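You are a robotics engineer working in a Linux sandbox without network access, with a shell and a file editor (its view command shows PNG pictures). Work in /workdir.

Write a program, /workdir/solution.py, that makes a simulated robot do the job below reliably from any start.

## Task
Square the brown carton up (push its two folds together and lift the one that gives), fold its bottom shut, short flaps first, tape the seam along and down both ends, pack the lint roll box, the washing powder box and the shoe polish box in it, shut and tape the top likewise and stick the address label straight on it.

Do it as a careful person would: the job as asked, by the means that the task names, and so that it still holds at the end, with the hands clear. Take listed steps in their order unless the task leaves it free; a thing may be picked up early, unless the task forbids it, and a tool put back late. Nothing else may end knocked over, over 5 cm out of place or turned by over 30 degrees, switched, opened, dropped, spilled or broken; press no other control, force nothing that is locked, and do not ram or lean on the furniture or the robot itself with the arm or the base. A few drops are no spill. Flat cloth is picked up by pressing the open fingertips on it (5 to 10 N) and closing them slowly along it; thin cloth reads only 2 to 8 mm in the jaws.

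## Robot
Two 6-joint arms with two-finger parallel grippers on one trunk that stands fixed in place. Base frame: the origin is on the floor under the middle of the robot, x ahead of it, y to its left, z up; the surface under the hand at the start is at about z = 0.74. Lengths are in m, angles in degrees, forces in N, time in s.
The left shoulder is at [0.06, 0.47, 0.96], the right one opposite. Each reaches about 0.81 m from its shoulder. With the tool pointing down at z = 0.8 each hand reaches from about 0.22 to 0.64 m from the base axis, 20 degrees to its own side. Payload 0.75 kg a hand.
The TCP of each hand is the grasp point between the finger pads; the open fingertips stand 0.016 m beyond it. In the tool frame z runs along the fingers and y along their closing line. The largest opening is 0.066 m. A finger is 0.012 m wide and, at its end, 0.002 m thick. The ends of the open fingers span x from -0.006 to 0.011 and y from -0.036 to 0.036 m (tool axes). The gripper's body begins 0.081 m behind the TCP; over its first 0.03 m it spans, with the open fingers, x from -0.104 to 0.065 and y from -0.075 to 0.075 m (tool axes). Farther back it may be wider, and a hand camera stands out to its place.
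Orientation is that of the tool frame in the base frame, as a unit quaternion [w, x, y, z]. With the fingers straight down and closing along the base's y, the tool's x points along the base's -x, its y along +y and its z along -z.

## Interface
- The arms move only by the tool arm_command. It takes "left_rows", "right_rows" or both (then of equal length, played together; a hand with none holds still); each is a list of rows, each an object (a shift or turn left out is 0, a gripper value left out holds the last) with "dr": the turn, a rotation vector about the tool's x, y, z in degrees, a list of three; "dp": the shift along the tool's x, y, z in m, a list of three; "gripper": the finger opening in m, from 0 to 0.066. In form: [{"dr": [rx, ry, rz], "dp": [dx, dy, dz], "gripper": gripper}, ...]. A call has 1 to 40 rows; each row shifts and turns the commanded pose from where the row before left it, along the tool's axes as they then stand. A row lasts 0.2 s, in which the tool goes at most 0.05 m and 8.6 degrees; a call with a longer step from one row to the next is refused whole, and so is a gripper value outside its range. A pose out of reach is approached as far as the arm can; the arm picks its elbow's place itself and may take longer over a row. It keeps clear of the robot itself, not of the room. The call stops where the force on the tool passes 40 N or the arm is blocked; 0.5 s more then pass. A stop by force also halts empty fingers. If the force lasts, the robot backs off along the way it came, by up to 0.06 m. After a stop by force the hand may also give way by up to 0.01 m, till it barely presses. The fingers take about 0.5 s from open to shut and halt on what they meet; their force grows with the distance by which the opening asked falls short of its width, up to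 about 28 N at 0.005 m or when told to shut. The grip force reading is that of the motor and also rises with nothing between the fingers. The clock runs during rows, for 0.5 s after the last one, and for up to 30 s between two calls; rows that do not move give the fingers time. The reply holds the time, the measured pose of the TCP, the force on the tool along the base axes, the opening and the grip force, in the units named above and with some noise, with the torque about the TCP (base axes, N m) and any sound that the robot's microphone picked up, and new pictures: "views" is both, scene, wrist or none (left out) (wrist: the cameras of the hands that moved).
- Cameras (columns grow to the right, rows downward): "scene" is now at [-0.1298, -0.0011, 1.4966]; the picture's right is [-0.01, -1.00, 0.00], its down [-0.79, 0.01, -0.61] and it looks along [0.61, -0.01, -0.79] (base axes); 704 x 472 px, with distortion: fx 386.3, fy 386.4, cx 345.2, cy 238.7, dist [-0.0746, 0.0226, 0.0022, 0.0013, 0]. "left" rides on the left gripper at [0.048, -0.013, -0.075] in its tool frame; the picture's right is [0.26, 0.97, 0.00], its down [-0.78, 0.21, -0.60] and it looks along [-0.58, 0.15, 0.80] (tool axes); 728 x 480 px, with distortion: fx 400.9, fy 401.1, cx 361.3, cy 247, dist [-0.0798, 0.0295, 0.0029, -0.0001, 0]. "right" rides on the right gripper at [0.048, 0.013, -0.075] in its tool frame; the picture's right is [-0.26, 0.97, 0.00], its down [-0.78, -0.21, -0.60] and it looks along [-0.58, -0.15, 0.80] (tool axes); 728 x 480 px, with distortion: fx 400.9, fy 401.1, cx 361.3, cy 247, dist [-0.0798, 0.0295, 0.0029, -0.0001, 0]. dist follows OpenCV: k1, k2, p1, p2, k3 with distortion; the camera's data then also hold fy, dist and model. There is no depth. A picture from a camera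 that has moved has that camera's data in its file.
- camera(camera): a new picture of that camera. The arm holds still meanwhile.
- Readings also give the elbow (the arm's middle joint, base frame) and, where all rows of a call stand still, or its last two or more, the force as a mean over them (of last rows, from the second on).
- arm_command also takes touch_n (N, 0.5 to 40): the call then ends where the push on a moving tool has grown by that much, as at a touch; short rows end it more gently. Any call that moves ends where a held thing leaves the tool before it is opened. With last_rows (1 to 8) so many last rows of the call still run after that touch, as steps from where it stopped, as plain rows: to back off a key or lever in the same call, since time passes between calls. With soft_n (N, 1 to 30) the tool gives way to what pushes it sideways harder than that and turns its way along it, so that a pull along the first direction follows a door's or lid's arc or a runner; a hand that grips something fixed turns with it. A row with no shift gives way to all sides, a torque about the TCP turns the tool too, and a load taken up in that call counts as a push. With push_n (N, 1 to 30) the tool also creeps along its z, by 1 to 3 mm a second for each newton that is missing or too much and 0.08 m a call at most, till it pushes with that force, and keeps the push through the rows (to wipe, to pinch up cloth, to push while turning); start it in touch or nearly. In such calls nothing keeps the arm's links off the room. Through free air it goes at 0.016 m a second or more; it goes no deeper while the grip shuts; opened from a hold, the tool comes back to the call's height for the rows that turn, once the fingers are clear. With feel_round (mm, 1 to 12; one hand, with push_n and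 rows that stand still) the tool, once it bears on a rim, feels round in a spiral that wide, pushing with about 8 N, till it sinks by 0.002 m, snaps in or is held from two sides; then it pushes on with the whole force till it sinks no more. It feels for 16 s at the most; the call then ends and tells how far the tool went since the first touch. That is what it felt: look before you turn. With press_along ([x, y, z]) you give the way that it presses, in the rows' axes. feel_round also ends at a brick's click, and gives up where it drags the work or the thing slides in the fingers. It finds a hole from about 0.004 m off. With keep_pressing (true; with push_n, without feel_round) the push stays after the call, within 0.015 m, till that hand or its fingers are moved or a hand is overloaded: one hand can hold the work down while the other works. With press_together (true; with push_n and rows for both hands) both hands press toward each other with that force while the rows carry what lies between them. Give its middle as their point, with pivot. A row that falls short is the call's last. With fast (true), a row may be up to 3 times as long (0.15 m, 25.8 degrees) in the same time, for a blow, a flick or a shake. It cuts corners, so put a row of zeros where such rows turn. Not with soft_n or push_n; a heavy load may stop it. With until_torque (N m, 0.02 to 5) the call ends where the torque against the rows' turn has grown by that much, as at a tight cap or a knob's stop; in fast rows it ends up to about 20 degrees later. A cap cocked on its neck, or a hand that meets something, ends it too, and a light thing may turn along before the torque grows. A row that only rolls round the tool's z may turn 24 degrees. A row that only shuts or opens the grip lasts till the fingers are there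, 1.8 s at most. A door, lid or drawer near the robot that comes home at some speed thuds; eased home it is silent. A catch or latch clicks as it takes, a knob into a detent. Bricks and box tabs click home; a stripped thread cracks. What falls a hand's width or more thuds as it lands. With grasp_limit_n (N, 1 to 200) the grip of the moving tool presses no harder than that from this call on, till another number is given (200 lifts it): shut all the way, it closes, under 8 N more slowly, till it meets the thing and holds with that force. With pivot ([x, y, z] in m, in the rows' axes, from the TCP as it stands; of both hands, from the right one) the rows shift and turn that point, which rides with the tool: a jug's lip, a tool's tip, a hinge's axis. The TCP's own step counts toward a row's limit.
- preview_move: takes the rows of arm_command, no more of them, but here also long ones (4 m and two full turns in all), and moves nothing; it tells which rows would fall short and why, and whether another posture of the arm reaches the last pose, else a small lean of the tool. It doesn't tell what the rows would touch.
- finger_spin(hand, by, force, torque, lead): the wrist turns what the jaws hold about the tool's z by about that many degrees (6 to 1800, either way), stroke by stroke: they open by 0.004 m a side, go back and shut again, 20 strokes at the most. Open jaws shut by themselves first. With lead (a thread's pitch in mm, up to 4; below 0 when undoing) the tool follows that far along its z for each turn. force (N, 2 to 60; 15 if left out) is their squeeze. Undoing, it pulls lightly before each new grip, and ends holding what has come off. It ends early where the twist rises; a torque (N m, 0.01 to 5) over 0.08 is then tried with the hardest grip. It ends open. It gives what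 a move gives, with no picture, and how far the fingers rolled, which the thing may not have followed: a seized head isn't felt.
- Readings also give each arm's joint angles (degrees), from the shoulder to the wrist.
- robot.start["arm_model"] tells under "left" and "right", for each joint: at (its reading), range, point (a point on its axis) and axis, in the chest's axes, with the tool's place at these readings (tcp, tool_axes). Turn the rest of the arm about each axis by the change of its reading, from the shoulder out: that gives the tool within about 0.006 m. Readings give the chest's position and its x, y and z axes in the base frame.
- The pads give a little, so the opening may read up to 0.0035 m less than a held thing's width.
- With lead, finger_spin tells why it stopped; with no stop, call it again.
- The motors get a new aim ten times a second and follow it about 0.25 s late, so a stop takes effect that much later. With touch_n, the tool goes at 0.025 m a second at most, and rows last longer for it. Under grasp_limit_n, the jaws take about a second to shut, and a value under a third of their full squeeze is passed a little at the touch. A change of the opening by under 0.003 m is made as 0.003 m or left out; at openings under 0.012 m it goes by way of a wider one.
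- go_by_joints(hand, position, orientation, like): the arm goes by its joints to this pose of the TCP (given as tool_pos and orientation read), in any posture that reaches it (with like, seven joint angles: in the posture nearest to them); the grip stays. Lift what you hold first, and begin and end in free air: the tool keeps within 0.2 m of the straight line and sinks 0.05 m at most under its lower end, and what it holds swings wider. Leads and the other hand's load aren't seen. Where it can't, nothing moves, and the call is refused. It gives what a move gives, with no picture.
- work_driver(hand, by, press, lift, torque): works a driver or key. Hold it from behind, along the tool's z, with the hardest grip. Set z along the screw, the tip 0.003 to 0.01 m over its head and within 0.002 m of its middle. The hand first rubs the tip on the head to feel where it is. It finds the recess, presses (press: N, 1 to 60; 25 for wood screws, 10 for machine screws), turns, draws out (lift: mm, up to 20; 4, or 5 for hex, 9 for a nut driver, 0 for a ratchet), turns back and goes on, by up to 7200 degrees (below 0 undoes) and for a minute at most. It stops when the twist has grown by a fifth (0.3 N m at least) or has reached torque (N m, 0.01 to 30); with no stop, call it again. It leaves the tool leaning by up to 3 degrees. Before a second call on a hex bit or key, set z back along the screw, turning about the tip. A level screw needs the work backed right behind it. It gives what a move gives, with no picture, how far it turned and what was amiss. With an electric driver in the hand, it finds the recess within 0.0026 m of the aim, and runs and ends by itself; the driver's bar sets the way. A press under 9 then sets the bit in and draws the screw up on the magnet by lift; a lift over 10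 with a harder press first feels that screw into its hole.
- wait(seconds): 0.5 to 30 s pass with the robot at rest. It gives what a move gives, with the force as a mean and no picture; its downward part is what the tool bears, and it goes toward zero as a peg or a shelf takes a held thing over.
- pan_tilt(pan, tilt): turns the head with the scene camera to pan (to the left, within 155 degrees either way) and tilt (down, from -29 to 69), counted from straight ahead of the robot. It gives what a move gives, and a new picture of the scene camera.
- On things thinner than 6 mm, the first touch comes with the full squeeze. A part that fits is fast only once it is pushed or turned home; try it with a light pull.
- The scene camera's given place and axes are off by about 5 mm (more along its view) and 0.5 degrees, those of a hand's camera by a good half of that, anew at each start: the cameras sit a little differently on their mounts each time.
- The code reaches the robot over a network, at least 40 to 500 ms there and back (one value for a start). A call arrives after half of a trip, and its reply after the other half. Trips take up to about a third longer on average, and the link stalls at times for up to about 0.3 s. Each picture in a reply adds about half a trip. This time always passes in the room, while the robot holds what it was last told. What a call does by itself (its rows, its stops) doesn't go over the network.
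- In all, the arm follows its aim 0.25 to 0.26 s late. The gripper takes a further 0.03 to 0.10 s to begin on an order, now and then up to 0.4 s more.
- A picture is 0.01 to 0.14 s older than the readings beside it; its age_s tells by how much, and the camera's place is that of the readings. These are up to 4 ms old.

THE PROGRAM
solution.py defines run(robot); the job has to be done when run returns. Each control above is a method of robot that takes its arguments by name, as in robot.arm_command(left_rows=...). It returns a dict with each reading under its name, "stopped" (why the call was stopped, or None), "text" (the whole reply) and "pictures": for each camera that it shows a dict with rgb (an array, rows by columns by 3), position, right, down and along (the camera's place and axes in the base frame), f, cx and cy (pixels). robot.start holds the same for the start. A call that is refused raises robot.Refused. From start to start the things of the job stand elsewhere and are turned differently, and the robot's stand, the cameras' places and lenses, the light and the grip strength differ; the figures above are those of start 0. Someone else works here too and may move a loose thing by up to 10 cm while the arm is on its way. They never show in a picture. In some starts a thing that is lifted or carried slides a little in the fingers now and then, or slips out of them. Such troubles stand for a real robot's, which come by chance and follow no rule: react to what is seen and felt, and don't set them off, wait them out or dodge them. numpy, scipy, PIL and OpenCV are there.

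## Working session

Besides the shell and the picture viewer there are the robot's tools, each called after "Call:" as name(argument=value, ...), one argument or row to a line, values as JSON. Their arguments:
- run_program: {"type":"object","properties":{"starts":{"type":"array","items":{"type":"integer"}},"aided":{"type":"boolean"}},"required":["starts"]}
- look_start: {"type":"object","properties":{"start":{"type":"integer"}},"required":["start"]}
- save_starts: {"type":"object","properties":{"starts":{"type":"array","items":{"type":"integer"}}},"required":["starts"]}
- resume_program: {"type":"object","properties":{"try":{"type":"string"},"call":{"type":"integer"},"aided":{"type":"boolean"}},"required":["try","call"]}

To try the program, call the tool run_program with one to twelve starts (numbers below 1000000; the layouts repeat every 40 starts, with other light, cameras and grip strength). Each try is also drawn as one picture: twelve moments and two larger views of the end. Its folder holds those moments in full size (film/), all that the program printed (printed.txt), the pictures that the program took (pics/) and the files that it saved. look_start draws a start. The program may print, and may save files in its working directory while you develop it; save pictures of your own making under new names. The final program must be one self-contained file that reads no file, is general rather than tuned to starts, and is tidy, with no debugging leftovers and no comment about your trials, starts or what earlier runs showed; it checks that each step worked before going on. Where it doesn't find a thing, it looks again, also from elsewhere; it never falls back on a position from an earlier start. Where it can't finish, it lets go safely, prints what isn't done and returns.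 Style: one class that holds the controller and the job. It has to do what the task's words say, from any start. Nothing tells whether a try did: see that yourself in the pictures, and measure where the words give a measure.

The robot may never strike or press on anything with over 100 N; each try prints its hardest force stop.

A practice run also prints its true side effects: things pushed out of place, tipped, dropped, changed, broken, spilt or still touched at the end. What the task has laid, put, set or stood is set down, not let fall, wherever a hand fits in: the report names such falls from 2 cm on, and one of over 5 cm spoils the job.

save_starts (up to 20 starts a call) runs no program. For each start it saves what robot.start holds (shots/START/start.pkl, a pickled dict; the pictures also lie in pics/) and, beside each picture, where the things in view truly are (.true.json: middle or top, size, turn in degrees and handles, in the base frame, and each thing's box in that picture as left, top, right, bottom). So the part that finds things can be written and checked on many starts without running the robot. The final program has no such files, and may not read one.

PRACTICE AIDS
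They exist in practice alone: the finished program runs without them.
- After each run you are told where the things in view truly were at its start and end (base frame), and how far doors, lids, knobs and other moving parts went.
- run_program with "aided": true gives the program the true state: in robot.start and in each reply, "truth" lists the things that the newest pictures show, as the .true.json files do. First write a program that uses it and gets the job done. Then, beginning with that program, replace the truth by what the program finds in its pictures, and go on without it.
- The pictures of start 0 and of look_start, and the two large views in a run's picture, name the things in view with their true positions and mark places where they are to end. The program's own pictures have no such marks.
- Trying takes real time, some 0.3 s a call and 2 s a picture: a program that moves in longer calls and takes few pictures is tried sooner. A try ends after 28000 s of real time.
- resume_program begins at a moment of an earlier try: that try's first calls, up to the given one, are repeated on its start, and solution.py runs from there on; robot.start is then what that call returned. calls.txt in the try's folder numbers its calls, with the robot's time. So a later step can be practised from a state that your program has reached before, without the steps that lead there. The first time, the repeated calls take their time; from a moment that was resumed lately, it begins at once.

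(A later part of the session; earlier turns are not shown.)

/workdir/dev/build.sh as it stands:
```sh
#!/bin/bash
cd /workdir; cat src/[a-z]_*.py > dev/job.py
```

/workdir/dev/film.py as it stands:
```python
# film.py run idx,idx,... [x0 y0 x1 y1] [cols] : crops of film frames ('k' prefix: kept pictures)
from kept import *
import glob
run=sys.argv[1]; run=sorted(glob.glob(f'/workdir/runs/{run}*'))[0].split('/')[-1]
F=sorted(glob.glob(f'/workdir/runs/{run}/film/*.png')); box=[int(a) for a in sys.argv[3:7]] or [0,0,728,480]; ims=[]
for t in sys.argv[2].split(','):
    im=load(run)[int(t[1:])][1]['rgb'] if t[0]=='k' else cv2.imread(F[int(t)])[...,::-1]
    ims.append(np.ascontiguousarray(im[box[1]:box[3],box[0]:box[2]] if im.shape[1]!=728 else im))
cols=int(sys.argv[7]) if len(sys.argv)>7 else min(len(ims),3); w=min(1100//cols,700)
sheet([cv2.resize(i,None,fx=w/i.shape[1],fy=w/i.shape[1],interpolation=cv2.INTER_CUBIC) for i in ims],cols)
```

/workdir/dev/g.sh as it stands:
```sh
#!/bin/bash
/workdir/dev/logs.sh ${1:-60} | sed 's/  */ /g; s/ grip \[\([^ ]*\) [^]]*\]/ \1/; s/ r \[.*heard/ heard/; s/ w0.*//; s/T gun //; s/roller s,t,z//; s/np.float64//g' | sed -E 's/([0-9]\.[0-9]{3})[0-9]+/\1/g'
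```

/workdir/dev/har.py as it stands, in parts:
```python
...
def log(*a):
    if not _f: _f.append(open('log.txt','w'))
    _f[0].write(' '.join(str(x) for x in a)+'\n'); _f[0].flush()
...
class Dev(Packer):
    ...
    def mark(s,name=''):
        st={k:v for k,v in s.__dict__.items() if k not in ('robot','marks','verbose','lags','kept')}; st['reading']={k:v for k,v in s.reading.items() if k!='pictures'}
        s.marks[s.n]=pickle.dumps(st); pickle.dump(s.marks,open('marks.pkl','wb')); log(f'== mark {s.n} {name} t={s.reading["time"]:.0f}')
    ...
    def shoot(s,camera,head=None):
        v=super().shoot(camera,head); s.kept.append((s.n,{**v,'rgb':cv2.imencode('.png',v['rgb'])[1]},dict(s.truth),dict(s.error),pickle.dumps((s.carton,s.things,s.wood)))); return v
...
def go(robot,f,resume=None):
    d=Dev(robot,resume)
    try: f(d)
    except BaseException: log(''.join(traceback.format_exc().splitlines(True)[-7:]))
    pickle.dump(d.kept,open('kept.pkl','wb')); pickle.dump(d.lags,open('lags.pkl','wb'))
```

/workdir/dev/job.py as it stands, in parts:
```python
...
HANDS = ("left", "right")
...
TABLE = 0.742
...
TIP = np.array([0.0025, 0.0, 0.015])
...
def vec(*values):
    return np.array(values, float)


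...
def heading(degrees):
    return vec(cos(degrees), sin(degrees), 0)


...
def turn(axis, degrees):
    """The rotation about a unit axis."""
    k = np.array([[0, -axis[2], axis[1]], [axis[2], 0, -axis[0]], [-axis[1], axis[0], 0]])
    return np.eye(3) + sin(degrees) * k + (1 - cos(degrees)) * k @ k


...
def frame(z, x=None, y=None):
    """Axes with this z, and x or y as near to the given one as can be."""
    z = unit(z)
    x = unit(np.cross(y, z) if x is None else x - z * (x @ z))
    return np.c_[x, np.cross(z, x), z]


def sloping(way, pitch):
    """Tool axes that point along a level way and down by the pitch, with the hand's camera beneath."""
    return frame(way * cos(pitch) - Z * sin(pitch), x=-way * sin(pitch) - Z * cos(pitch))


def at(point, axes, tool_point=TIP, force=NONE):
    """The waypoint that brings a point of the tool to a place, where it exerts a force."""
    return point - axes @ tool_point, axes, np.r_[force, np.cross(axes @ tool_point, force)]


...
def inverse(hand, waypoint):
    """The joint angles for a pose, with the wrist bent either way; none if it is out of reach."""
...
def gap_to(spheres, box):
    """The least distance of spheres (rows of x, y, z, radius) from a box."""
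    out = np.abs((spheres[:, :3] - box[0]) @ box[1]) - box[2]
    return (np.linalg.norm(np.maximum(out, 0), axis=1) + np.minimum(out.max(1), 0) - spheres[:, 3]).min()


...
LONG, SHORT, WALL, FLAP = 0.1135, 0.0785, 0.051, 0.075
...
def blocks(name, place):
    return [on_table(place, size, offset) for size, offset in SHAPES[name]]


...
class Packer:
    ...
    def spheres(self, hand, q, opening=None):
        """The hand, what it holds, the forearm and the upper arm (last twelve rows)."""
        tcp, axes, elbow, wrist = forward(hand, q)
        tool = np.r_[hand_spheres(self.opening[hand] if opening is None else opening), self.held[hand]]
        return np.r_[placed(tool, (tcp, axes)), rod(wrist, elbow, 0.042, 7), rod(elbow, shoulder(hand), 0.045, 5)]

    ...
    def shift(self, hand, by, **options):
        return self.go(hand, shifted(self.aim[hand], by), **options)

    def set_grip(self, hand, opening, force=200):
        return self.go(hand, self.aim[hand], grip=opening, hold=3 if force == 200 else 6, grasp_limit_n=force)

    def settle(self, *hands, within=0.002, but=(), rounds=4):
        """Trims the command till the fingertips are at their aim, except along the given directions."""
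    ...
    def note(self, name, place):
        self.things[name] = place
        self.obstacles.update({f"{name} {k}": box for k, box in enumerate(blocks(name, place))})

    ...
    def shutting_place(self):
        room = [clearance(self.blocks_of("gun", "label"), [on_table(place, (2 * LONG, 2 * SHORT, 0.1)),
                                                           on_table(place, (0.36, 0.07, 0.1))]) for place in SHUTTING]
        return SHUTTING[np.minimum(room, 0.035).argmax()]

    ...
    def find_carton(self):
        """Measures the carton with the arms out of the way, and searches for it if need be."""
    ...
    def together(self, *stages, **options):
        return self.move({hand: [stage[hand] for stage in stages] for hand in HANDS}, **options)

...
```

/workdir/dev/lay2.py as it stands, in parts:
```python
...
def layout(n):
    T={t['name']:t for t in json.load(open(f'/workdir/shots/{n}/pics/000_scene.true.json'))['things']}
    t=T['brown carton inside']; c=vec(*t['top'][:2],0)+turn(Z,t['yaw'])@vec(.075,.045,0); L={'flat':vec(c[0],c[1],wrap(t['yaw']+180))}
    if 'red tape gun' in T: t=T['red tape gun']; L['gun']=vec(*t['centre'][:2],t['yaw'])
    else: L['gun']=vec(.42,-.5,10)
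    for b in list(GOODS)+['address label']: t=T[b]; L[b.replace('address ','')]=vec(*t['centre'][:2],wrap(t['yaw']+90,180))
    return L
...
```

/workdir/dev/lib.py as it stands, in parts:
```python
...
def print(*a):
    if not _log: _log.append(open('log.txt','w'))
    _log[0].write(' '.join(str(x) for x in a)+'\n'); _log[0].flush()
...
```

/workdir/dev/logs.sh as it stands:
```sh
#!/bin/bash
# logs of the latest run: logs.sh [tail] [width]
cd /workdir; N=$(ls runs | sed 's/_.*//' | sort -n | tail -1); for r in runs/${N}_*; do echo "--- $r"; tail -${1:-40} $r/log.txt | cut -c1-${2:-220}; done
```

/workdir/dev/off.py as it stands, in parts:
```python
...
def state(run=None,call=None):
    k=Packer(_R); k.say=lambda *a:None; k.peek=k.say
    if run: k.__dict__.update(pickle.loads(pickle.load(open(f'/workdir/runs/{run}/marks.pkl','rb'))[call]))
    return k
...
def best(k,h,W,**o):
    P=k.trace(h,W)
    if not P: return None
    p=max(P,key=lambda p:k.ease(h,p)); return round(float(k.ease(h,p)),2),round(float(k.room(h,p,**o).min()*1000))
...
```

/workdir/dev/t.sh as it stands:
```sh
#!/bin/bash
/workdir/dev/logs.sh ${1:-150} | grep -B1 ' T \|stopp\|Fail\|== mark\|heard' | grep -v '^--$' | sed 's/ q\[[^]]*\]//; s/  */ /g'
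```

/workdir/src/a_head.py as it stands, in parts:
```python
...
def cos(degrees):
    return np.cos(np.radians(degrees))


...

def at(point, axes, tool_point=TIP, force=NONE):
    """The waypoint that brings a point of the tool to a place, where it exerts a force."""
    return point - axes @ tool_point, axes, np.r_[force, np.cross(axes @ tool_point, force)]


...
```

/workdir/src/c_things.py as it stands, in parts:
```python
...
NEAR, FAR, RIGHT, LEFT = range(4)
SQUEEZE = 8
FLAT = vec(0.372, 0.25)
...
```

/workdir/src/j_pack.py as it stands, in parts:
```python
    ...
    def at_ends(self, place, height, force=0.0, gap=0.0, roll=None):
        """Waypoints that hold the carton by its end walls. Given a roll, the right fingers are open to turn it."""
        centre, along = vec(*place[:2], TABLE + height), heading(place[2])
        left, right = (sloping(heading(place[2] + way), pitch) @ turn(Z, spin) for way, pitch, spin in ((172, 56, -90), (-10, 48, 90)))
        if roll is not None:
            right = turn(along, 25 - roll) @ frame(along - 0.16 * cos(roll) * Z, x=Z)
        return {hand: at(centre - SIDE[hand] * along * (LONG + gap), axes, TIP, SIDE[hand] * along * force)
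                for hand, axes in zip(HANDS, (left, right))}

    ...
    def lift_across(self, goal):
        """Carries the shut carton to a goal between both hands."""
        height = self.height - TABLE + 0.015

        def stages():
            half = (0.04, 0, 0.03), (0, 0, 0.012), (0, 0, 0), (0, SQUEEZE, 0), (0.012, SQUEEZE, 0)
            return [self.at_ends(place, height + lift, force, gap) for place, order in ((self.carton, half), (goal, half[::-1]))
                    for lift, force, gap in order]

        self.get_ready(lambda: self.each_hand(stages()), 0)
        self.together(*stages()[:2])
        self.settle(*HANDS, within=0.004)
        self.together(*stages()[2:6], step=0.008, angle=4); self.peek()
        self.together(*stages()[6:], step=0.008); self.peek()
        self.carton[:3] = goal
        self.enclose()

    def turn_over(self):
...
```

Call:
resume_program(
  try="111_start0",
  call=331,
  aided=true,
)

```text
start 0: the program ran to its end; ended at 670 s after 48 calls; force stops 0; side effects: none; picture: runs/116_start0/film.png
truly, at the start (base frame, m): brown carton middle [0.405, 0.005, 0.742], turned -90.0 degrees; lint roll box middle [0.595, 0.079, 0.763], turned 138.0 degrees; brown carton inside top [0.36, 0.005, 0.818], turned -90.0 degrees; washing powder box middle [0.629, -0.098, 0.76], turned 10.0 degrees; shoe polish box middle [0.6, -0.205, 0.758], turned -177.0 degrees; address label middle [0.55, 0.22, 0.815], turned -90.0 degrees; brown carton back bottom flap middle [0.316, -0.145, 0.751], turned to 0.0 degrees (shut 90.0, open 0.0); brown carton back wall middle [0.405, -0.145, 0.751], turned to 178.0 degrees (shut 90.0, open 0.0); brown carton left bottom flap middle [0.32, 0.04, 0.748], turned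 to 0.0 degrees (shut 90.0, open 0.0); brown carton front bottom flap middle [0.316, 0.005, 0.742], turned to 0.0 degrees (shut 90.0, open 0.0); brown carton back top flap middle [0.494, -0.145, 0.751], turned to 0.0 degrees (shut 90.0, open 0.0); brown carton left wall middle [0.405, 0.04, 0.748], turned to 2.0 degrees (shut 90.0, open 0.0); brown carton left top flap middle [0.49, 0.04, 0.748], turned to 0.0 degrees (shut 90.0, open 0.0); brown carton front top flap middle [0.494, 0.005, 0.742], turned to 0.0 degrees (shut 90.0, open 0.0); label feeder middle [0.576, 0.22, 0.777], turned -90.0 degrees; red tape gun middle [0.444, -0.403, 0.769], turned 5.0 degrees
truly, at the end (base frame, m): lint roll box middle [0.598, 0.08, 0.763], turned 139.0 degrees; brown carton inside top [0.372, -0.006, 0.818], turned -92.0 degrees; shoe polish box middle [0.6, -0.205, 0.758], turned -177.0 degrees; address label middle [0.55, 0.22, 0.815], turned -90.0 degrees; red tape gun middle [0.439, -0.412, 0.769], turned 2.0 degrees; twin castor middle [0.555, 0.482, 0.784], turned -90.0 degrees; twin castor middle [0.555, 0.558, 0.784], turned -90.0 degrees; twin castor middle [0.635, 0.482, 0.784], turned -90.0 degrees; twin castor middle [0.635, 0.558, 0.784], turned -90.0 degrees; castor block middle [0.595, 0.53, 0.753], turned -90.0 degrees
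truly, parts that move: brown carton back bottom flap turns from 90 (shut) to 0 (open) degrees: 0 at the start, 0 to 90.3 on the way, 90.2 at the end; brown carton back wall turns from 90 (shut) to 0 (open) degrees: 178 at the start, 90.4 to 178 on the way, 90.5 at the end; brown carton left bottom flap turns from 90 (shut) to 0 (open) degrees: 0 at the start, 0 to 90 on the way, 89.9 at the end; brown carton front bottom flap turns from 90 (shut) to 0 (open) degrees: 0 at the start, 0 to 90.3 on the way, 90.2 at the end; brown carton back top flap turns from 90 (shut) to 0 (open) degrees: 0 at the start, 0 to 4.4 on the way, 1.6 at the end; brown carton left wall turns from 90 (shut) to 0 (open) degrees: 2 at the start, 2 to 89.6 on the way, 89.5 at the end; brown carton left top flap turns from 90 (shut) to 0 (open) degrees: 0 at the start, 0 to 2.4 on the way, 1.5 at the end; brown carton front top flap turns from 90 (shut) to 0 (open) degrees: 0 at the start, 0 to 2 on the way, 0.9 at the end
```

```bash
cd /workdir && dev/t.sh | cut -c1-170 | head -40; python dev/film.py 116 k2,k5,k6,k7,k8,k9 150 100 600 400 3
```

```text
carton [ 0.393 -0.155 138.11 -2.18 88.883 88.757 90.094 88.424] 0.24103178411644643 0.24103178411644643
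#332 T KB=90 carton:[0.341, -0.211, 0.866] y-43 t90 fB=90 fT=2 lB=90 lw=90 rB=98
stayed [ 0.394 -0.155 137.31 -1.1 91.403 86.957 84.994 86.624] 0.18810478099333314
#340 T KB=90 carton:[0.341, -0.211, 0.866] y-43 t90 fB=90 fT=2 lB=90 lw=90 rB=98
#344 l [0.337 0.115 0.891] e[-2 -1 4] F[ 5 6 -2] w0.000 r [ 0.341 -0.113 0.903] e[-5 0 -7] F[ 4 -6 -2] w0.000 q[ 40 8 121 62 30 0]
#345 T KB=90 carton:[0.264, -0.002, 0.878] y-89 t90 fB=90 lB=90 lw=90 rB=98
#346 l [0.333 0.145 0.918] e[ 2 -2 5] F[ 0 -1 -4] w0.000 r [ 0.335 -0.141 0.929] e[ 0 -2 -6] F[ 1 3 -3] w0.000 q[ 36 1 124 55 35 5]
#347 T KB=90 carton:[0.27, 0.026, 0.883] y-84 t90 fB=90 lB=90 lw=90 rB=98
== mark 347 across t=596
stayed [ 0.348 0.024 95.74 -0.851 86.047 86.837 62.69 96.024] 0.2095314503793744
#355 T KB=90 carton:[0.272, 0.016, 0.867] y-84 t90 fB=90 lB=90 lw=90 rB=98
carton [ 0.403 0.131 100.829 -2.591 84.912 89.579 67.388 74.453] 0.021838261065561262 0.3045241502964645
#360 T KB=90 carton:[0.329, 0.119, 0.866] y-80 t90 fB=90 lB=90 lw=90 rB=98
stayed [ 0.402 0.134 100.723 -0.606 86.844 89.558 65.78 91.737] 0.2954221997722373
#365 T KB=90 carton:[0.329, 0.119, 0.866] y-80 t90 fB=90 lB=90 lw=90 rB=97
#367 l [0.38 0.246 0.869] e[ 1 -1 3] F[-1 10 -5] w0.000 r [0.425 0.022 0.867] e[-1 0 5] F[ 7 -6 -4] w0.066 q[34 53 77 97 70 75]
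#368 T KB=90 carton:[0.331, 0.118, 0.887] y-79 t90 fB=90 lB=90 lw=90 rB=97
#369 l [0.338 0.113 0.884] e[-3 0 -1] F[2 7 2] w0.000 r [ 0.335 -0.116 0.882] e[0 2 1] F[ 0 -9 2] w0.066 q[ 28 33 130 119 78 -20]
#370 T KB=90 carton:[0.286, -0.002, 0.822] y-91 t30 fB=90 lB=90 lw=90 rB=97
#371 l [0.341 0.111 0.845] e[ -6 2 -11] F[-1 13 15] w0.000 r [ 0.345 -0.118 0.842] e[-10 5 -8] F[ 2 -12 9] w0.066 q[ 25 39 123 110 76 -137]
#372 T KB=90 KT=4 carton:[0.286, -0.002, 0.822] y-91 t30 fB=90 lB=90 lT=2 lw=90 rB=97
#373 l [0.333 0.146 0.86 ] e[ 2 -2 4] F[ 1 -2 -3] w0.000 r [ 0.334 -0.143 0.863] e[0 0 1] F[ 2 1 -5] w0.066 q[ 22 33 128 104 77 -136]
#374 T KB=90 KT=2 carton:[0.286, -0.002, 0.822] y-91 t30 fB=90 lB=90 lw=90 rB=95
carton [ 0.441 -0.015 88.6 -4.778 2.239 2.576 10.727 5.857] 0.005837964621568748 0.23833100553652345
#379 T KB=90 KT=2 carton:[0.286, -0.002, 0.822] y-91 t30 fB=90 lB=90 lw=90 rB=95
== mark 379 over t=669
```

View /workdir/tmp/m.png

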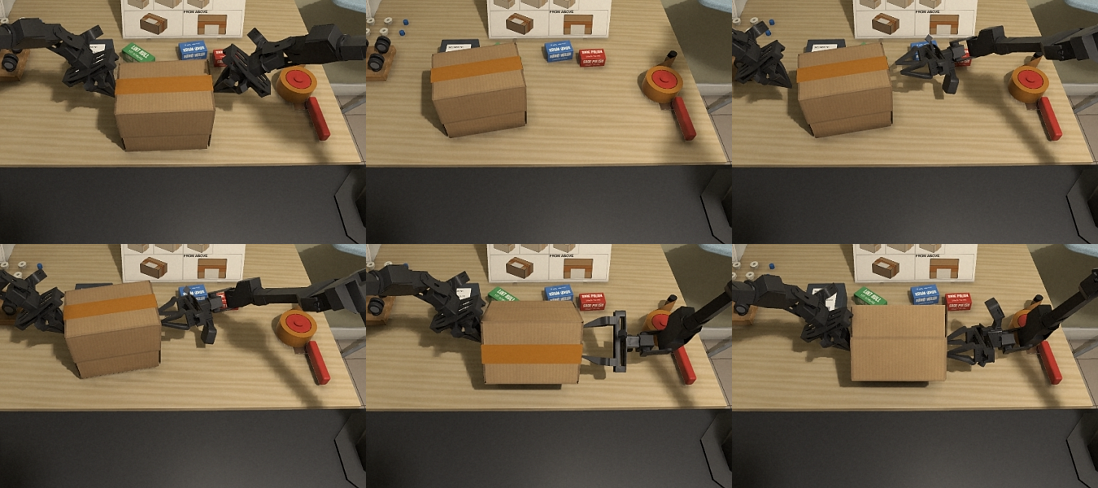

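```bash
cd /workdir && dev/logs.sh 100 | sed 's/ q\[[^]]*\]//g; s/  */ /g; s/ fB=.*//' | sed -n 6,22p | cut -c1-200; python dev/film.py 116 k2,k3,k4,k10 230 150 400 290 2
```

```text
#335 l [ 0.284 -0.059 0.923] e[ 63 571 156] F[-1 6 0] w0.000
#337 r [ 0.343 -0.521 1.077] e[0 1 0] F[3 0 0] w0.000
#338 r [ 0.501 -0.249 0.924] e[-166 -265 157] F[-8 -2 -1] w0.000
stayed [ 0.394 -0.155 137.31 -1.1 91.403 86.957 84.994 86.624] 0.18810478099333314
#340 T KB=90 carton:[0.341, -0.211, 0.866] y-43 t90
#341 l [ 0.302 -0.07 0.883] e[0 0 0] F[-2 6 1] w0.000 r [ 0.485 -0.24 0.878] e[1 0 5] F[ 8 1 -1] w0.000
#342 r [ 0.485 -0.24 0.878] e[1 0 5] F[ 2 0 -3] w0.000
#343 r [ 0.486 -0.24 0.883] e[0 0 0] F[-1 -1 -3] w0.000
#344 l [0.337 0.115 0.891] e[-2 -1 4] F[ 5 6 -2] w0.000 r [ 0.341 -0.113 0.903] e[-5 0 -7] F[ 4 -6 -2] w0.000
#345 T KB=90 carton:[0.264, -0.002, 0.878] y-89 t90
#346 l [0.333 0.145 0.918] e[ 2 -2 5] F[ 0 -1 -4] w0.000 r [ 0.335 -0.141 0.929] e[ 0 -2 -6] F[ 1 3 -3] w0.000
#347 T KB=90 carton:[0.27, 0.026, 0.883] y-84 t90
== mark 347 across t=596
#348 l [0.335 0.139 0.885] e[ 0 5 38] F[0 0 1] w0.000
#350 r [ 0.336 -0.142 0.929] e[ 0 -2 -6] F[ 2 2 -2] w0.066
#351 r [ 0.316 -0.167 1.006] e[ 19 23 -83] F[ 1 1 -4] w0.066
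#352 r [ 0.326 -0.178 0.959] e[ 6 39 -22] F[1 1 2] w0.066
```

View /workdir/tmp/m.png

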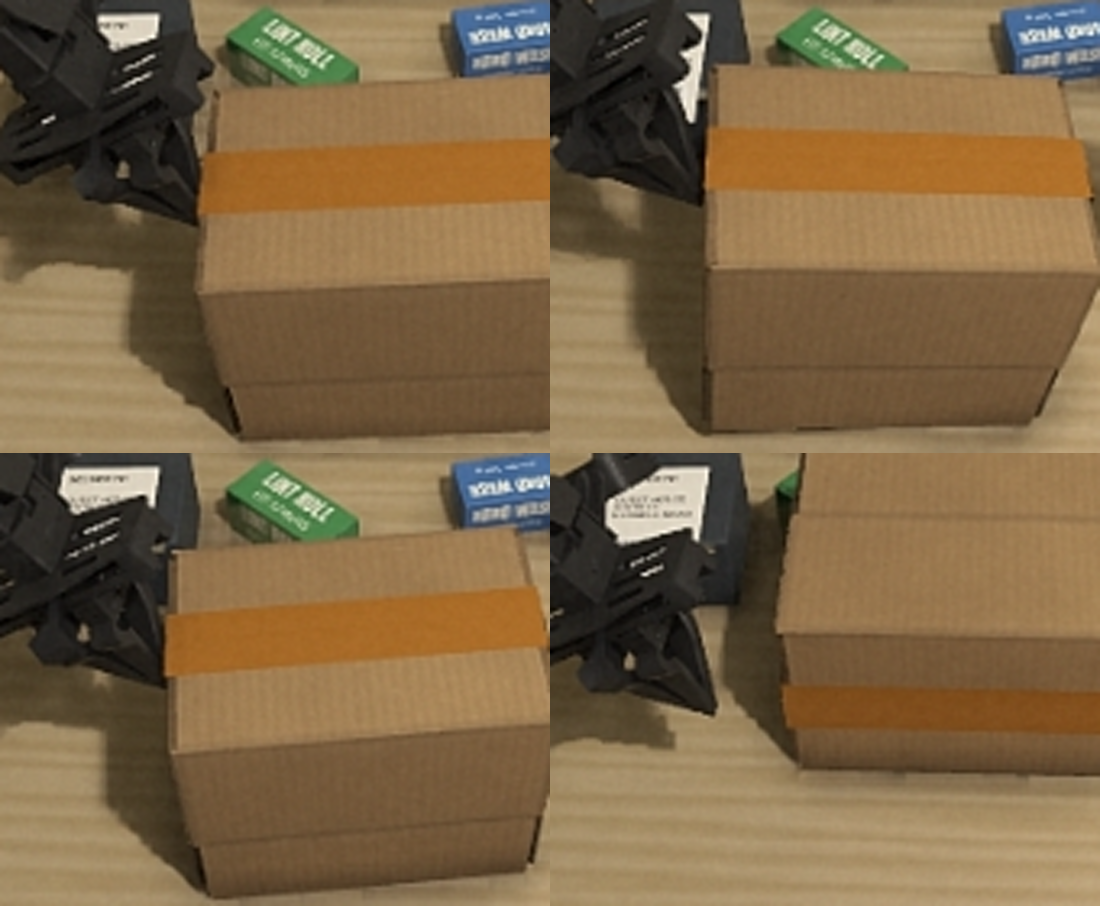

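```bash
cd /workdir && cat > tmp/a.py <<'E'
import sys; sys.path.insert(0,'/workdir/dev')
from off import *
from lay2 import layout
def ends(place,h,roll,gap=0,rho=(70,90),yaw=0):
    c,a=vec(*place[:2],TABLE+h),heading(place[2])
    return {hd:at(c-SIDE[hd]*a*(LONG+gap),frame(SIDE[hd]*heading(place[2]-yaw)-.17*Z,x=turn(a,r-roll)@-Z)) for hd,r in zip(HANDS,rho)}
hb=.07
def stages(S,P,rho): return [ends(S,.177-hb+.03,0,.025,rho,6),ends(S,.177-hb,0,.012,rho,6),ends(S,.177-hb,0,0,rho,6),ends(S,.16,0,0,rho,6),ends(P,.16,0,0,rho),ends(P,.16,90,0,rho),ends(P,.12,180,0,rho),ends(P,hb,180,0,rho),ends(P,hb,180,.015,rho)]
k=state()
for S in (SHUTTING[0],SHUTTING[-1],vec(.40,-.155,140),vec(.395,-.085,144)):
  for r in (60,75,90,105):
    st=stages(S,PACKING,(r,r)); print(S,r,[best(k,h,[s[h] for s in st],opening=0,partner=False) for h in HANDS])
G=[vec(x,y,a) for x in (.33,.35,.37) for y in np.arange(-.14,.05,.02) for a in range(84,125,6)]
ok=[]; rho=(90,90)
for P in G:
    st=stages(P,P,rho)[-3:]; r=[best(k,h,[s[h] for s in st],opening=0,partner=False) for h in HANDS]
    if all(r) and min(x[0] for x in r)>.4 and min(x[1] for x in r)>8:
        ok.append((P,np.concatenate([k.spheres(h,inverse(h,s[h])[0],0) for s in st for h in HANDS]),min(x[1] for x in r)))
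print(len(ok),len(G),max(o[2] for o in ok))
out=[]
for n in range(40):
    L=layout(n); B=blocks('gun',L['gun'])+blocks('label',L['label']); k=state(); k.note('gun',L['gun']); k.note('label',L['label']); S0=k.shutting_place()
    s0=min(gap_to(k.spheres(h,inverse(h,ends(S0,.107,0,.012,rho,6)[h])[0],0),b) for h in HANDS for b in B)
    g=[min(.025,min(gap_to(S,b) for b in B))-.01*np.linalg.norm((P-(.345,-.02,92))*(3,3,.02)) for P,S,_ in ok]; P,S,_=ok[np.argmax(g)]
    out.append(f'{n}:{P[0]*100:.0f},{P[1]*100:.0f},{P[2]:.0f}={min(gap_to(S,b) for b in B)*1000:.0f}/{s0*1000:.0f}')
print(*out)
E
time python tmp/a.py
```

```text
[  0.39  -0.14 136.  ] 60 [(1.0, 2), None]
[  0.39  -0.14 136.  ] 75 [(1.0, 3), None]
[  0.39  -0.14 136.  ] 90 [(1.0, 6), None]
[  0.39  -0.14 136.  ] 105 [(1.0, -2), None]
[  0.385  -0.08  141.5  ] 60 [(1.0, -13), None]
[  0.385  -0.08  141.5  ] 75 [(1.0, -5), None]
[  0.385  -0.08  141.5  ] 90 [(1.0, -12), None]
[  0.385  -0.08  141.5  ] 105 [(1.0, -22), None]
[  0.4    -0.155 140.   ] 60 [(1.0, 1), None]
[  0.4    -0.155 140.   ] 75 [(1.0, 3), None]
[  0.4    -0.155 140.   ] 90 [(1.0, 3), None]
[  0.4    -0.155 140.   ] 105 [(1.0, -3), None]
[  0.395  -0.085 144.   ] 60 [(1.0, -11), None]
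[  0.395  -0.085 144.   ] 75 [(1.0, -4), None]
[  0.395  -0.085 144.   ] 90 [(1.0, -10), None]
[  0.395  -0.085 144.   ] 105 [(1.0, -18), None]
65 210 13Traceback (most recent call last):
  File "/workdir/tmp/a.py", line 23, in <module>
    s0=min(gap_to(k.spheres(h,inverse(h,ends(S0,.107,0,.012,rho,6)[h])[0],0),b) for h in HANDS for b in B)
  File "/workdir/tmp/a.py", line 23, in <genexpr>
    s0=min(gap_to(k.spheres(h,inverse(h,ends(S0,.107,0,.012,rho,6)[h])[0],0),b) for h in HANDS for b in B)
                              ~~~~~~~~~~~~~~~~~~~~~~~~~~~~~~~~~~~~~~~~^^^
IndexError: list index out of range

real	0m4.572s
user	0m4.627s
sys	0m0.095s
```

```bash
cd /workdir && cat > solution.py <<'E'
import sys; sys.path.insert(0,'/workdir/dev')
from har import *
def ends(place,h,force,gap,lp,op):
    centre, along = vec(*place[:2], TABLE + h), heading(place[2])
    return {'left':at(centre+along*(LONG+gap),sloping(heading(place[2]+172),lp)@turn(Z,-90),TIP-Y*op/2,-along*force),
            'right':at(centre-along*(LONG+gap),sloping(heading(place[2]-10),42)@turn(Z,90),TIP,along*force)}
def f(d):
    def where():
        d.shoot('scene'); t=d.truth['brown carton']; p=np.array(t['centre'])+.0765*heading(t['yaw']+90); return vec(*p[:2],t['yaw']+180),p[2]
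    log(where()); d.set_grip('left',.02); log('opened',where()); d.shift('left',.02*Y); log(where())
    h=.14
    for op in (.015,0):
      d.set_grip('left',op)
      for lp in (40,56):
        for F in (4,8,12):
            c,_=where(); P=vec(.335,0,92); Q=vec(.35,-.03,102); o=(lp,op)
            d.together(ends(c,h,0,.012,*o)); d.settle(*HANDS)
            d.together(ends(c,h,0,0,*o),ends(c,h,F,0,*o),ends(c,h+.015,F,0,*o),ends(Q,h+.015,F,0,*o),ends(P,h+.015,F,0,*o),step=.008,angle=4); z=where()[1]
            d.together(ends(P,h,F,0,*o),ends(P,h,0,0,*o),ends(P,h,0,.02,*o),step=.008); log('=====',op,lp,F,round(z,3),where())
            if where()[0][1]>.012: d.set_grip('left',.04); d.shift('left',.02*Y); d.set_grip('left',op); log('freed?',where())
def run(robot): go(robot,f,('116_start0',347))
E
```

```text
(no output)
```

Call:
resume_program(
  try="116_start0",
  call=347,
  aided=true,
)

```text
start 0: the program ran to its end; ended at 745 s after 131 calls; force stops 0; side effects: post carton left is still touched; picture: runs/117_start0/film.png
truly, at the start (base frame, m): brown carton middle [0.405, 0.005, 0.742], turned -90.0 degrees; lint roll box middle [0.595, 0.079, 0.763], turned 138.0 degrees; brown carton inside top [0.36, 0.005, 0.818], turned -90.0 degrees; washing powder box middle [0.629, -0.098, 0.76], turned 10.0 degrees; shoe polish box middle [0.6, -0.205, 0.758], turned -177.0 degrees; address label middle [0.55, 0.22, 0.815], turned -90.0 degrees; brown carton back bottom flap middle [0.316, -0.145, 0.751], turned to 0.0 degrees (shut 90.0, open 0.0); brown carton back wall middle [0.405, -0.145, 0.751], turned to 178.0 degrees (shut 90.0, open 0.0); brown carton left bottom flap middle [0.32, 0.04, 0.748], turned to 0.0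 degrees (shut 90.0, open 0.0); brown carton front bottom flap middle [0.316, 0.005, 0.742], turned to 0.0 degrees (shut 90.0, open 0.0); brown carton back top flap middle [0.494, -0.145, 0.751], turned to 0.0 degrees (shut 90.0, open 0.0); brown carton left wall middle [0.405, 0.04, 0.748], turned to 2.0 degrees (shut 90.0, open 0.0); brown carton left top flap middle [0.49, 0.04, 0.748], turned to 0.0 degrees (shut 90.0, open 0.0); brown carton front top flap middle [0.494, 0.005, 0.742], turned to 0.0 degrees (shut 90.0, open 0.0); label feeder middle [0.576, 0.22, 0.777], turned -90.0 degrees; red tape gun middle [0.444, -0.403, 0.769], turned 5.0 degrees
truly, at the end (base frame, m): brown carton middle [0.282, 0.02, 0.867], turned -76.0 degrees; lint roll box middle [0.595, 0.079, 0.763], turned 138.0 degrees; brown carton inside top [0.357, 0.038, 0.911], turned -76.0 degrees; washing powder box middle [0.629, -0.098, 0.76], turned 10.0 degrees; shoe polish box middle [0.6, -0.205, 0.758], turned -177.0 degrees; address label middle [0.55, 0.22, 0.815], turned -90.0 degrees; brown carton left wall middle [0.331, 0.147, 0.867], turned to 89.5 degrees (shut 90.0, open 0.0); brown carton left bottom flap middle [0.339, 0.109, 0.914], turned to 89.7 degrees (shut 90.0, open 0.0); brown carton right wall middle [0.384, -0.071, 0.866], turned to 89.5 degrees (shut 90.0, open 0.0); brown carton left top flap middle [0.331, 0.147, 0.782], turned to 0.0 degrees (shut 90.0, open 0.0); brown carton right bottom flap middle [0.375, -0.034, 0.909], turned to 96.9 degrees (shut 90.0, open 0.0); brown carton back bottom flap middle [0.395, 0.046, 0.917], turned to 90.1 degrees (shut 90.0, open 0.0); brown carton front bottom flap middle [0.319, 0.029, 0.917], turned to 90.1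 degrees (shut 90.0, open 0.0); brown carton right top flap middle [0.383, -0.071, 0.782], turned to -0.0 degrees (shut 90.0, open 0.0); brown carton back wall middle [0.432, 0.056, 0.867], turned to 90.5 degrees (shut 90.0, open 0.0); brown carton front top flap middle [0.283, 0.021, 0.778], turned to 0.9 degrees (shut 90.0, open 0.0)
truly, parts that move: brown carton back bottom flap turns from 90 (shut) to 0 (open) degrees: 0 at the start, 0 to 90.3 on the way, 90.1 at the end; brown carton back wall turns from 90 (shut) to 0 (open) degrees: 178 at the start, 90.4 to 178 on the way, 90.5 at the end; brown carton left bottom flap turns from 90 (shut) to 0 (open) degrees: 0 at the start, 0 to 90 on the way, 89.7 at the end; brown carton front bottom flap turns from 90 (shut) to 0 (open) degrees: 0 at the start, 0 to 90.3 on the way, 90.1 at the end; brown carton back top flap turns from 90 (shut) to 0 (open) degrees: 0 at the start, 0 to 0 on the way, 0 at the end; brown carton left wall turns from 90 (shut) to 0 (open) degrees: 2 at the start, 2 to 89.6 on the way, 89.5 at the end; brown carton left top flap turns from 90 (shut) to 0 (open) degrees: 0 at the start, 0 to 0 on the way, 0 at the end; brown carton front top flap turns from 90 (shut) to 0 (open) degrees: 0 at the start, 0 to 2 on the way, 0.9 at the end
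```

```bash
cd /workdir && dev/logs.sh 80 | sed 's/ q\[[^]]*\]//g; s/  */ /g; s/ fB=.*//; s/===== //; s/array//; s/np.float64//'
```

```text
--- runs/117_start0
(([ 0.346, 0.034, 96. ]), (0.883))
opened (([ 0.346, 0.016, 98. ]), (0.866))
(([ 0.346, 0.016, 98. ]), (0.866))
0.015 40 4 0.879 (([ 0.336, -0.004, 91. ]), (0.866))
0.015 40 8 0.877 (([ 0.337, -0.001, 92. ]), (0.866))
0.015 40 12 0.881 (([ 0.338, -0.002, 90. ]), (0.866))
0.015 56 4 0.876 (([ 0.337, -0.001, 92. ]), (0.866))
0.015 56 8 0.881 (([ 0.351, 0.016, 99. ]), (0.866))
freed? (([ 0.354, 0.039, 101. ]), (0.866))
0.015 56 12 0.881 (([ 0.352, 0.016, 99. ]), (0.866))
freed? (([ 0.355, 0.038, 101. ]), (0.866))
0 40 4 0.881 (([ 0.34 , -0.003, 93. ]), (0.866))
0 40 8 0.879 (([ 0.337, -0.001, 91. ]), (0.866))
0 40 12 0.88 (([ 0.338, -0.001, 90. ]), (0.866))
0 56 4 0.877 (([ 0.337, -0.001, 91. ]), (0.866))
0 56 8 0.878 (([ 0.337, -0.004, 91. ]), (0.866))
0 56 12 0.882 (([ 0.348, 0.016, 98. ]), (0.866))
freed? (([ 0.356, 0.039, 104. ]), (0.867))
```

```bash
cd /workdir && cat > tmp/a.py <<'E'
import sys; sys.path.insert(0,'/workdir/dev')
from off import *
def end(hd,place,h,kap,spin,gap=0):
    c,a=vec(*place[:2],TABLE+h),heading(place[2])
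    return at(c-SIDE[hd]*a*(LONG+gap),turn(a,kap)@sloping(SIDE[hd]*a,41)@turn(Z,spin))
k=state()
PS=(vec(.335,0,86),vec(.335,.02,105),vec(.34,-.06,95))
if __name__=='__main__':
 for hd in HANDS:
  for d in (1,-1):
    for spin in (90,-90):
      o=[];o2=[]
      for k0 in (-90,-75,-60,-45,-30,-15):
        k0*=d
        e=[best(k,hd,[end(hd,S,.14,k0,spin,.025),end(hd,S,.112,k0,spin),end(hd,S,.14,k0,spin),end(hd,P,.15,k0,spin),end(hd,P,.15,k0+45*d,spin),end(hd,P,.1,k0+90*d,spin),end(hd,P,.078,k0+90*d,spin,.015)],opening=0,partner=False) or (-1,0) for S in (SHUTTING[0],SHUTTING[-1],vec(.40,-.155,140)) for P in PS]
        o.append('%d:%.1f/%d'%(k0,*np.min(e,0)))
        e=[best(k,hd,[end(hd,P,.11,k0,spin,.025),end(hd,P,.078,k0,spin),end(hd,P,.12,k0+45*d,spin),end(hd,P,.1,k0+90*d,spin),end(hd,P,.065,k0+90*d,spin,.015)],opening=0,partner=False) or (-1,0) for P in PS]
        o2.append('%.1f/%d'%tuple(np.min(e,0)))
      print(hd,d,spin,*o,'|',*o2)
E
time python tmp/a.py
```

```text
left 1 90 -90:-1.0/0 -75:-1.0/0 -60:-1.0/0 -45:-1.0/0 -30:-1.0/0 -15:-1.0/0 | -1.0/0 0.2/-44 0.8/-50 0.8/-42 0.9/-10 0.7/20
left 1 -90 -90:-1.0/-24 -75:0.5/-20 -60:-1.0/0 -45:-1.0/0 -30:-1.0/0 -15:-1.0/0 | 0.7/-53 0.5/-25 -1.0/-4 -1.0/0 -1.0/0 0.9/-26
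left -1 90 90:-1.0/0 75:0.6/20 60:0.8/-10 45:0.7/-42 30:-1.0/-51 15:-1.0/-13 | -1.0/0 0.6/7 0.8/-23 0.8/-55 0.8/-51 -1.0/-44
left -1 -90 90:1.0/-5 75:0.8/21 60:-1.0/0 45:-1.0/0 30:-1.0/0 15:-1.0/0 | 0.6/-39 0.8/-13 -1.0/0 -1.0/0 -1.0/-13 0.6/-38
right 1 90 -90:0.7/19 -75:0.8/46 -60:-1.0/0 -45:-1.0/0 -30:0.8/17 -15:0.3/-13 | 0.3/-50 0.7/-16 -1.0/0 -1.0/0 0.7/4 0.2/-26
right 1 -90 -90:-1.0/-5 -75:0.2/-1 -60:0.8/3 -45:0.8/32 -30:0.5/54 -15:-1.0/0 | -1.0/-39 0.4/-21 1.0/-14 1.0/-16 0.5/-3 -1.0/0
right -1 90 90:-1.0/0 75:-1.0/0 60:-1.0/0 45:-1.0/0 30:-1.0/0 15:-1.0/0 | -1.0/-39 0.3/-13 0.7/17 -1.0/0 -1.0/0 0.6/-29
right -1 -90 90:-1.0/0 75:-1.0/0 60:-1.0/0 45:-1.0/0 30:-1.0/0 15:-1.0/-13 | -1.0/0 -1.0/0 0.4/-11 1.0/-16 1.0/-13 0.4/-34
real	0m4.869s
user	0m4.701s
sys	0m0.125s
```

```bash
cd /workdir && cat > tmp/b2.py <<'E'
from a import *
PS=(vec(.335,0,84),vec(.335,.06,114),vec(.335,-.04,95))
for hd in HANDS:
    for spin in (90,-90):
      for h in (.14,.075):
        o=[]
        for k0 in (-60,-45,-30,-15,0,15,30,45,60):
            e=[best(k,hd,[end(hd,S,h+.03,k0,spin,.025),end(hd,S,h,k0,spin),end(hd,P,h,k0,spin),end(hd,P,h+.03,k0,spin,.025)],opening=0,partner=False) or (-1,0) for S in (SHUTTING[0],SHUTTING[-1],vec(.40,-.155,140)) for P in PS]
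            o.append('%d:%.1f/%d'%(k0,*np.min(e,0)))
        print(hd,spin,h,*o)
for spin in (78,-78,102,-102):
  for k0 in (-15,0,15):
    print(spin,k0,[best(k,'left',[end('left',P,h,k0,spin,g) for h,g in ((.14,.025),(.105,0),(.15,0),(.07,0),(.07,.015))],opening=0,partner=False) for P in PS])
E
cd tmp; python b2.py
```

```text
left 90 0.14 -60:-1.0/-12 -45:-1.0/0 -30:-1.0/0 -15:-1.0/0 0:-1.0/0 15:-1.0/0 30:-1.0/0 45:0.6/53 60:0.8/48
left 90 0.075 -60:-1.0/-65 -45:-1.0/-45 -30:-1.0/-16 -15:-1.0/-9 0:-1.0/-3 15:-1.0/0 30:0.5/6 45:1.0/9 60:1.0/8
left -90 0.14 -60:1.0/25 -45:1.0/45 -30:-1.0/0 -15:-1.0/0 0:-1.0/0 15:-1.0/0 30:-1.0/0 45:0.6/51 60:1.0/45
left -90 0.075 -60:0.6/-26 -45:1.0/-20 -30:1.0/-13 -15:0.7/-6 0:-1.0/-1 15:-1.0/0 30:-1.0/0 45:0.6/10 60:1.0/6
right 90 0.14 -60:1.0/48 -45:1.0/66 -30:0.7/85 -15:0.9/105 0:-1.0/0 15:-1.0/0 30:-1.0/0 45:-1.0/0 60:-1.0/0
right 90 0.075 -60:1.0/15 -45:1.0/29 -30:1.0/45 -15:0.9/62 0:-1.0/0 15:-1.0/0 30:-1.0/0 45:-1.0/0 60:-1.0/0
right -90 0.14 -60:0.9/-9 -45:1.0/20 -30:0.7/53 -15:0.9/85 0:-1.0/0 15:-1.0/0 30:-1.0/0 45:-1.0/0 60:-1.0/0
right -90 0.075 -60:1.0/-20 -45:1.0/-23 -30:1.0/-10 -15:1.0/23 0:0.3/55 15:-1.0/0 30:-1.0/0 45:-1.0/0 60:-1.0/0
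78 -15 [(1.0, 56), (0.51, 3), (0.75, 31)]
78 0 [(1.0, 68), (0.7, 11), (1.0, 65)]
78 15 [(1.0, 68), (1.0, 21), (1.0, 68)]
-78 -15 [(1.0, 68), (0.49, 9), (0.77, 63)]
-78 0 [(1.0, 68), (0.72, 26), (1.0, 68)]
-78 15 [(1.0, 67), (1.0, 41), (1.0, 67)]
102 -15 [(1.0, 51), (0.52, -1), (0.76, 12)]
102 0 [(1.0, 68), (0.7, 24), (1.0, 41)]
102 15 [(1.0, 67), (1.0, 37), (1.0, 67)]
-102 -15 [(1.0, 67), (0.5, 7), (0.77, 63)]
-102 0 [(1.0, 68), (0.73, 15), (1.0, 68)]
-102 15 [(1.0, 68), (1.0, 24), (1.0, 68)]
```

```bash
cd /workdir && python - <<'E'
p='src/j_pack.py'; s=open(p).read()
a=s.index("        left, right = (sloping"); b=s.index("        return {hand: at(centre")
s=s[:a]+'''        if roll is None:
            left, right = slanting(-along, 50), slanting(along, -25)
        else:
            left, right = slanting(-along, 8, 78), turn(along, 25 - roll) @ frame(along - 0.14 * cos(roll) * Z, x=Z)
'''+s[b:]
s=s.replace("height = self.height - TABLE + 0.015","height = self.height - TABLE + 0.02")
open(p,'w').write(s)
p='src/a_head.py'; s=open(p).read()
s=s.replace('''def at(point,''','''def slanting(way, cone, spin=90):
    """Tool axes that slant across the closing line toward a wall, from above or by the cone angle from the side."""
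    return turn(way, cone * np.sign(way[1])) @ sloping(way, 42) @ turn(Z, spin)


def at(point,''',1); open(p,'w').write(s)
E
sed -i 's/^SQUEEZE = 8/SQUEEZE = 6/' src/c_things.py; dev/build.sh; cat > solution.py <<'E'
import sys; sys.path.insert(0,'/workdir/dev')
from har import *
def f(d):
    d.verbose=1; d.find_carton(); d.turn_over(); d.mark('over')
def run(robot): go(robot,f,('111_start0',331))
E
```

```text
(no output)
```

Call:
resume_program(
  try="111_start0",
  call=331,
  aided=true,
)

```text
start 0: the program ran to its end; ended at 697 s after 51 calls; force stops 0; side effects: none; picture: runs/118_start0/film.png
truly, at the start (base frame, m): brown carton middle [0.405, 0.005, 0.742], turned -90.0 degrees; lint roll box middle [0.595, 0.079, 0.763], turned 138.0 degrees; brown carton inside top [0.36, 0.005, 0.818], turned -90.0 degrees; washing powder box middle [0.629, -0.098, 0.76], turned 10.0 degrees; shoe polish box middle [0.6, -0.205, 0.758], turned -177.0 degrees; address label middle [0.55, 0.22, 0.815], turned -90.0 degrees; brown carton back bottom flap middle [0.316, -0.145, 0.751], turned to 0.0 degrees (shut 90.0, open 0.0); brown carton back wall middle [0.405, -0.145, 0.751], turned to 178.0 degrees (shut 90.0, open 0.0); brown carton left bottom flap middle [0.32, 0.04, 0.748], turned to 0.0 degrees (shut 90.0, open 0.0); brown carton front bottom flap middle [0.316, 0.005, 0.742], turned to 0.0 degrees (shut 90.0, open 0.0); brown carton back top flap middle [0.494, -0.145, 0.751], turned to 0.0 degrees (shut 90.0, open 0.0); brown carton left wall middle [0.405, 0.04, 0.748], turned to 2.0 degrees (shut 90.0, open 0.0); brown carton left top flap middle [0.49, 0.04, 0.748], turned to 0.0 degrees (shut 90.0, open 0.0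); brown carton front top flap middle [0.494, 0.005, 0.742], turned to 0.0 degrees (shut 90.0, open 0.0); label feeder middle [0.576, 0.22, 0.777], turned -90.0 degrees; red tape gun middle [0.444, -0.403, 0.769], turned 5.0 degrees
truly, at the end (base frame, m): brown carton middle [0.417, 0.002, 0.792], turned -88.0 degrees; lint roll box middle [0.595, 0.079, 0.763], turned 138.0 degrees; brown carton inside top [0.34, 0.0, 0.748], turned -88.0 degrees; washing powder box middle [0.629, -0.098, 0.76], turned 10.0 degrees; shoe polish box middle [0.6, -0.205, 0.758], turned -177.0 degrees; address label middle [0.55, 0.22, 0.815], turned -90.0 degrees; brown carton front top flap middle [0.417, 0.002, 0.881], turned to 0.9 degrees (shut 90.0, open 0.0); brown carton left top flap middle [0.337, 0.111, 0.877], turned to 0.0 degrees (shut 90.0, open 0.0); brown carton right top flap middle [0.344, -0.112, 0.877], turned to 0.0 degrees (shut 90.0, open 0.0); brown carton back top flap middle [0.264, -0.003, 0.881], turned to 1.3 degrees (shut 90.0, open 0.0); red tape gun middle [0.439, -0.412, 0.769], turned 2.0 degrees; brown carton left wall middle [0.337, 0.111, 0.792], turned to 89.6 degrees (shut 90.0, open 0.0); brown carton right wall middle [0.344, -0.112, 0.792], turned to 89.6 degrees (shut 90.0, open 0.0); brown carton front bottom flap middle [0.379, 0.001, 0.742], turned to 90.2 degrees (shut 90.0, open 0.0); label feeder middle [0.576, 0.22, 0.777], turned -90.0 degrees; brown carton back wall middle [0.264, -0.003, 0.792], turned to 90.4 degrees (shut 90.0, open 0.0)
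truly, parts that move: brown carton back bottom flap turns from 90 (shut) to 0 (open) degrees: 0 at the start, 0 to 90.3 on the way, 90.3 at the end; brown carton back wall turns from 90 (shut) to 0 (open) degrees: 178 at the start, 90.4 to 178 on the way, 90.4 at the end; brown carton left bottom flap turns from 90 (shut) to 0 (open) degrees: 0 at the start, 0 to 90 on the way, 89.9 at the end; brown carton front bottom flap turns from 90 (shut) to 0 (open) degrees: 0 at the start, 0 to 90.3 on the way, 90.2 at the end; brown carton back top flap turns from 90 (shut) to 0 (open) degrees: 0 at the start, 0 to 1.3 on the way, 1.3 at the end; brown carton left wall turns from 90 (shut) to 0 (open) degrees: 2 at the start, 2 to 89.6 on the way, 89.6 at the end; brown carton left top flap turns from 90 (shut) to 0 (open) degrees: 0 at the start, 0 to 0 on the way, 0 at the end; brown carton front top flap turns from 90 (shut) to 0 (open) degrees: 0 at the start, 0 to 2 on the way, 0.9 at the end
```

```bash
cd /workdir && dev/t.sh | cut -c1-170 | head -40; python dev/film.py 118 k2,k5,k6,k7,k8,k-1 150 100 600 400 3
```

```text
carton [ 0.393 -0.155 138.11 -2.18 88.883 88.757 90.094 88.424] 0.24103178411644643 0.24103178411644643
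#332 T KB=90 carton:[0.341, -0.211, 0.866] y-43 t90 fB=90 fT=2 lB=90 lw=90 rB=98
stayed [ 0.393 -0.155 137.933 -2.143 81.374 88.352 84.024 87.246] 0.20201931496395492
#342 T KB=90 carton:[0.341, -0.211, 0.866] y-43 t90 fB=90 fT=2 lB=90 lw=90 rB=98
#344 l [0.336 0.113 0.901] e[-1 0 -1] F[-6 9 2] w0.000 r [ 0.336 -0.115 0.899] e[-1 1 1] F[ 4 -3 -3] w0.000 q[ 42 6 132 107 22 -67]
#345 T KB=90 carton:[0.262, -0.003, 0.882] y-90 t91 fB=90 lB=90 lw=90 rB=98
#346 l [0.334 0.143 0.927] e[1 0 1] F[ 5 -2 -3] w0.000 r [ 0.332 -0.144 0.927] e[3 1 1] F[ 1 3 -3] w0.000 q[ 38 -2 134 91 25 -54]
#347 T KB=90 carton:[0.263, -0.001, 0.866] y-91 t90 fB=90 lB=90 lw=90 rB=98
== mark 347 across t=596
stayed [ 0.338 -0.002 89.699 -0.75 87.756 87.739 62.855 94.325] 0.21995574967701265
#357 T KB=90 carton:[0.263, -0.001, 0.866] y-91 t90 fB=90 lB=90 lw=90 rB=98
#359 l [0.339 0.113 0.87 ] e[ 0 -2 2] F[ 0 6 -5] w0.000 r [ 0.338 -0.115 0.871] e[0 0 1] F[ 4 -6 -6] w0.066 q[ 26 34 126 110 75 45]
#360 T KB=90 carton:[0.261, -0.003, 0.891] y-90 t90 fB=90 lB=90 lw=90 rB=98
#361 l [0.336 0.113 0.883] e[-1 0 0] F[1 6 2] w0.000 r [ 0.335 -0.116 0.881] e[0 2 2] F[-2 -8 3] w0.066 q[ 28 33 130 118 78 -20]
#362 T KB=90 carton:[0.28, -0.002, 0.824] y-89 t30 fB=90 lB=90 lw=90 rB=97
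#363 l [0.336 0.114 0.832] e[-2 -1 2] F[2 7 1] w0.000 r [ 0.335 -0.115 0.834] e[0 2 0] F[ 1 -8 2] w0.066 q[ 26 40 124 110 77 -139]
#364 T KB=90 carton:[0.417, 0.001, 0.812] y-88 t90 fB=90 lB=90 lw=90 rB=94
#365 l [0.334 0.143 0.864] e[1 0 1] F[ 4 -3 -2] w0.000 r [ 0.334 -0.144 0.864] e[1 0 1] F[ 2 2 -4] w0.066 q[ 22 34 128 105 78 -136]
#366 T KB=90 carton:[0.417, 0.002, 0.792] y-88 t90 fB=90 lB=90 lw=90 rB=94
carton None 0.15438011579249072 0.15438011579249072
#373 T KB=90 carton:[0.417, 0.002, 0.792] y-88 t90 fB=90 lB=90 lw=90 rB=94
carton None 0.14761160919082014 0.14761160919082014
#374 T KB=90 carton:[0.417, 0.002, 0.792] y-88 t90 fB=90 lB=90 lw=90 rB=94
carton None 0.14243779814184984 0.14325284629469576
#375 T KB=90 carton:[0.417, 0.002, 0.792] y-88 t90 fB=90 lB=90 lw=90 rB=94
carton None 0.15479933606366156 0.15479933606366156
#376 T KB=90 carton:[0.417, 0.002, 0.792] y-88 t90 fB=90 lB=90 lw=90 rB=94
carton None 0.130591888858934 0.13067242295597276
#379 T KB=90 carton:[0.417, 0.002, 0.792] y-88 t90 fB=90 lB=90 lw=90 rB=94
```

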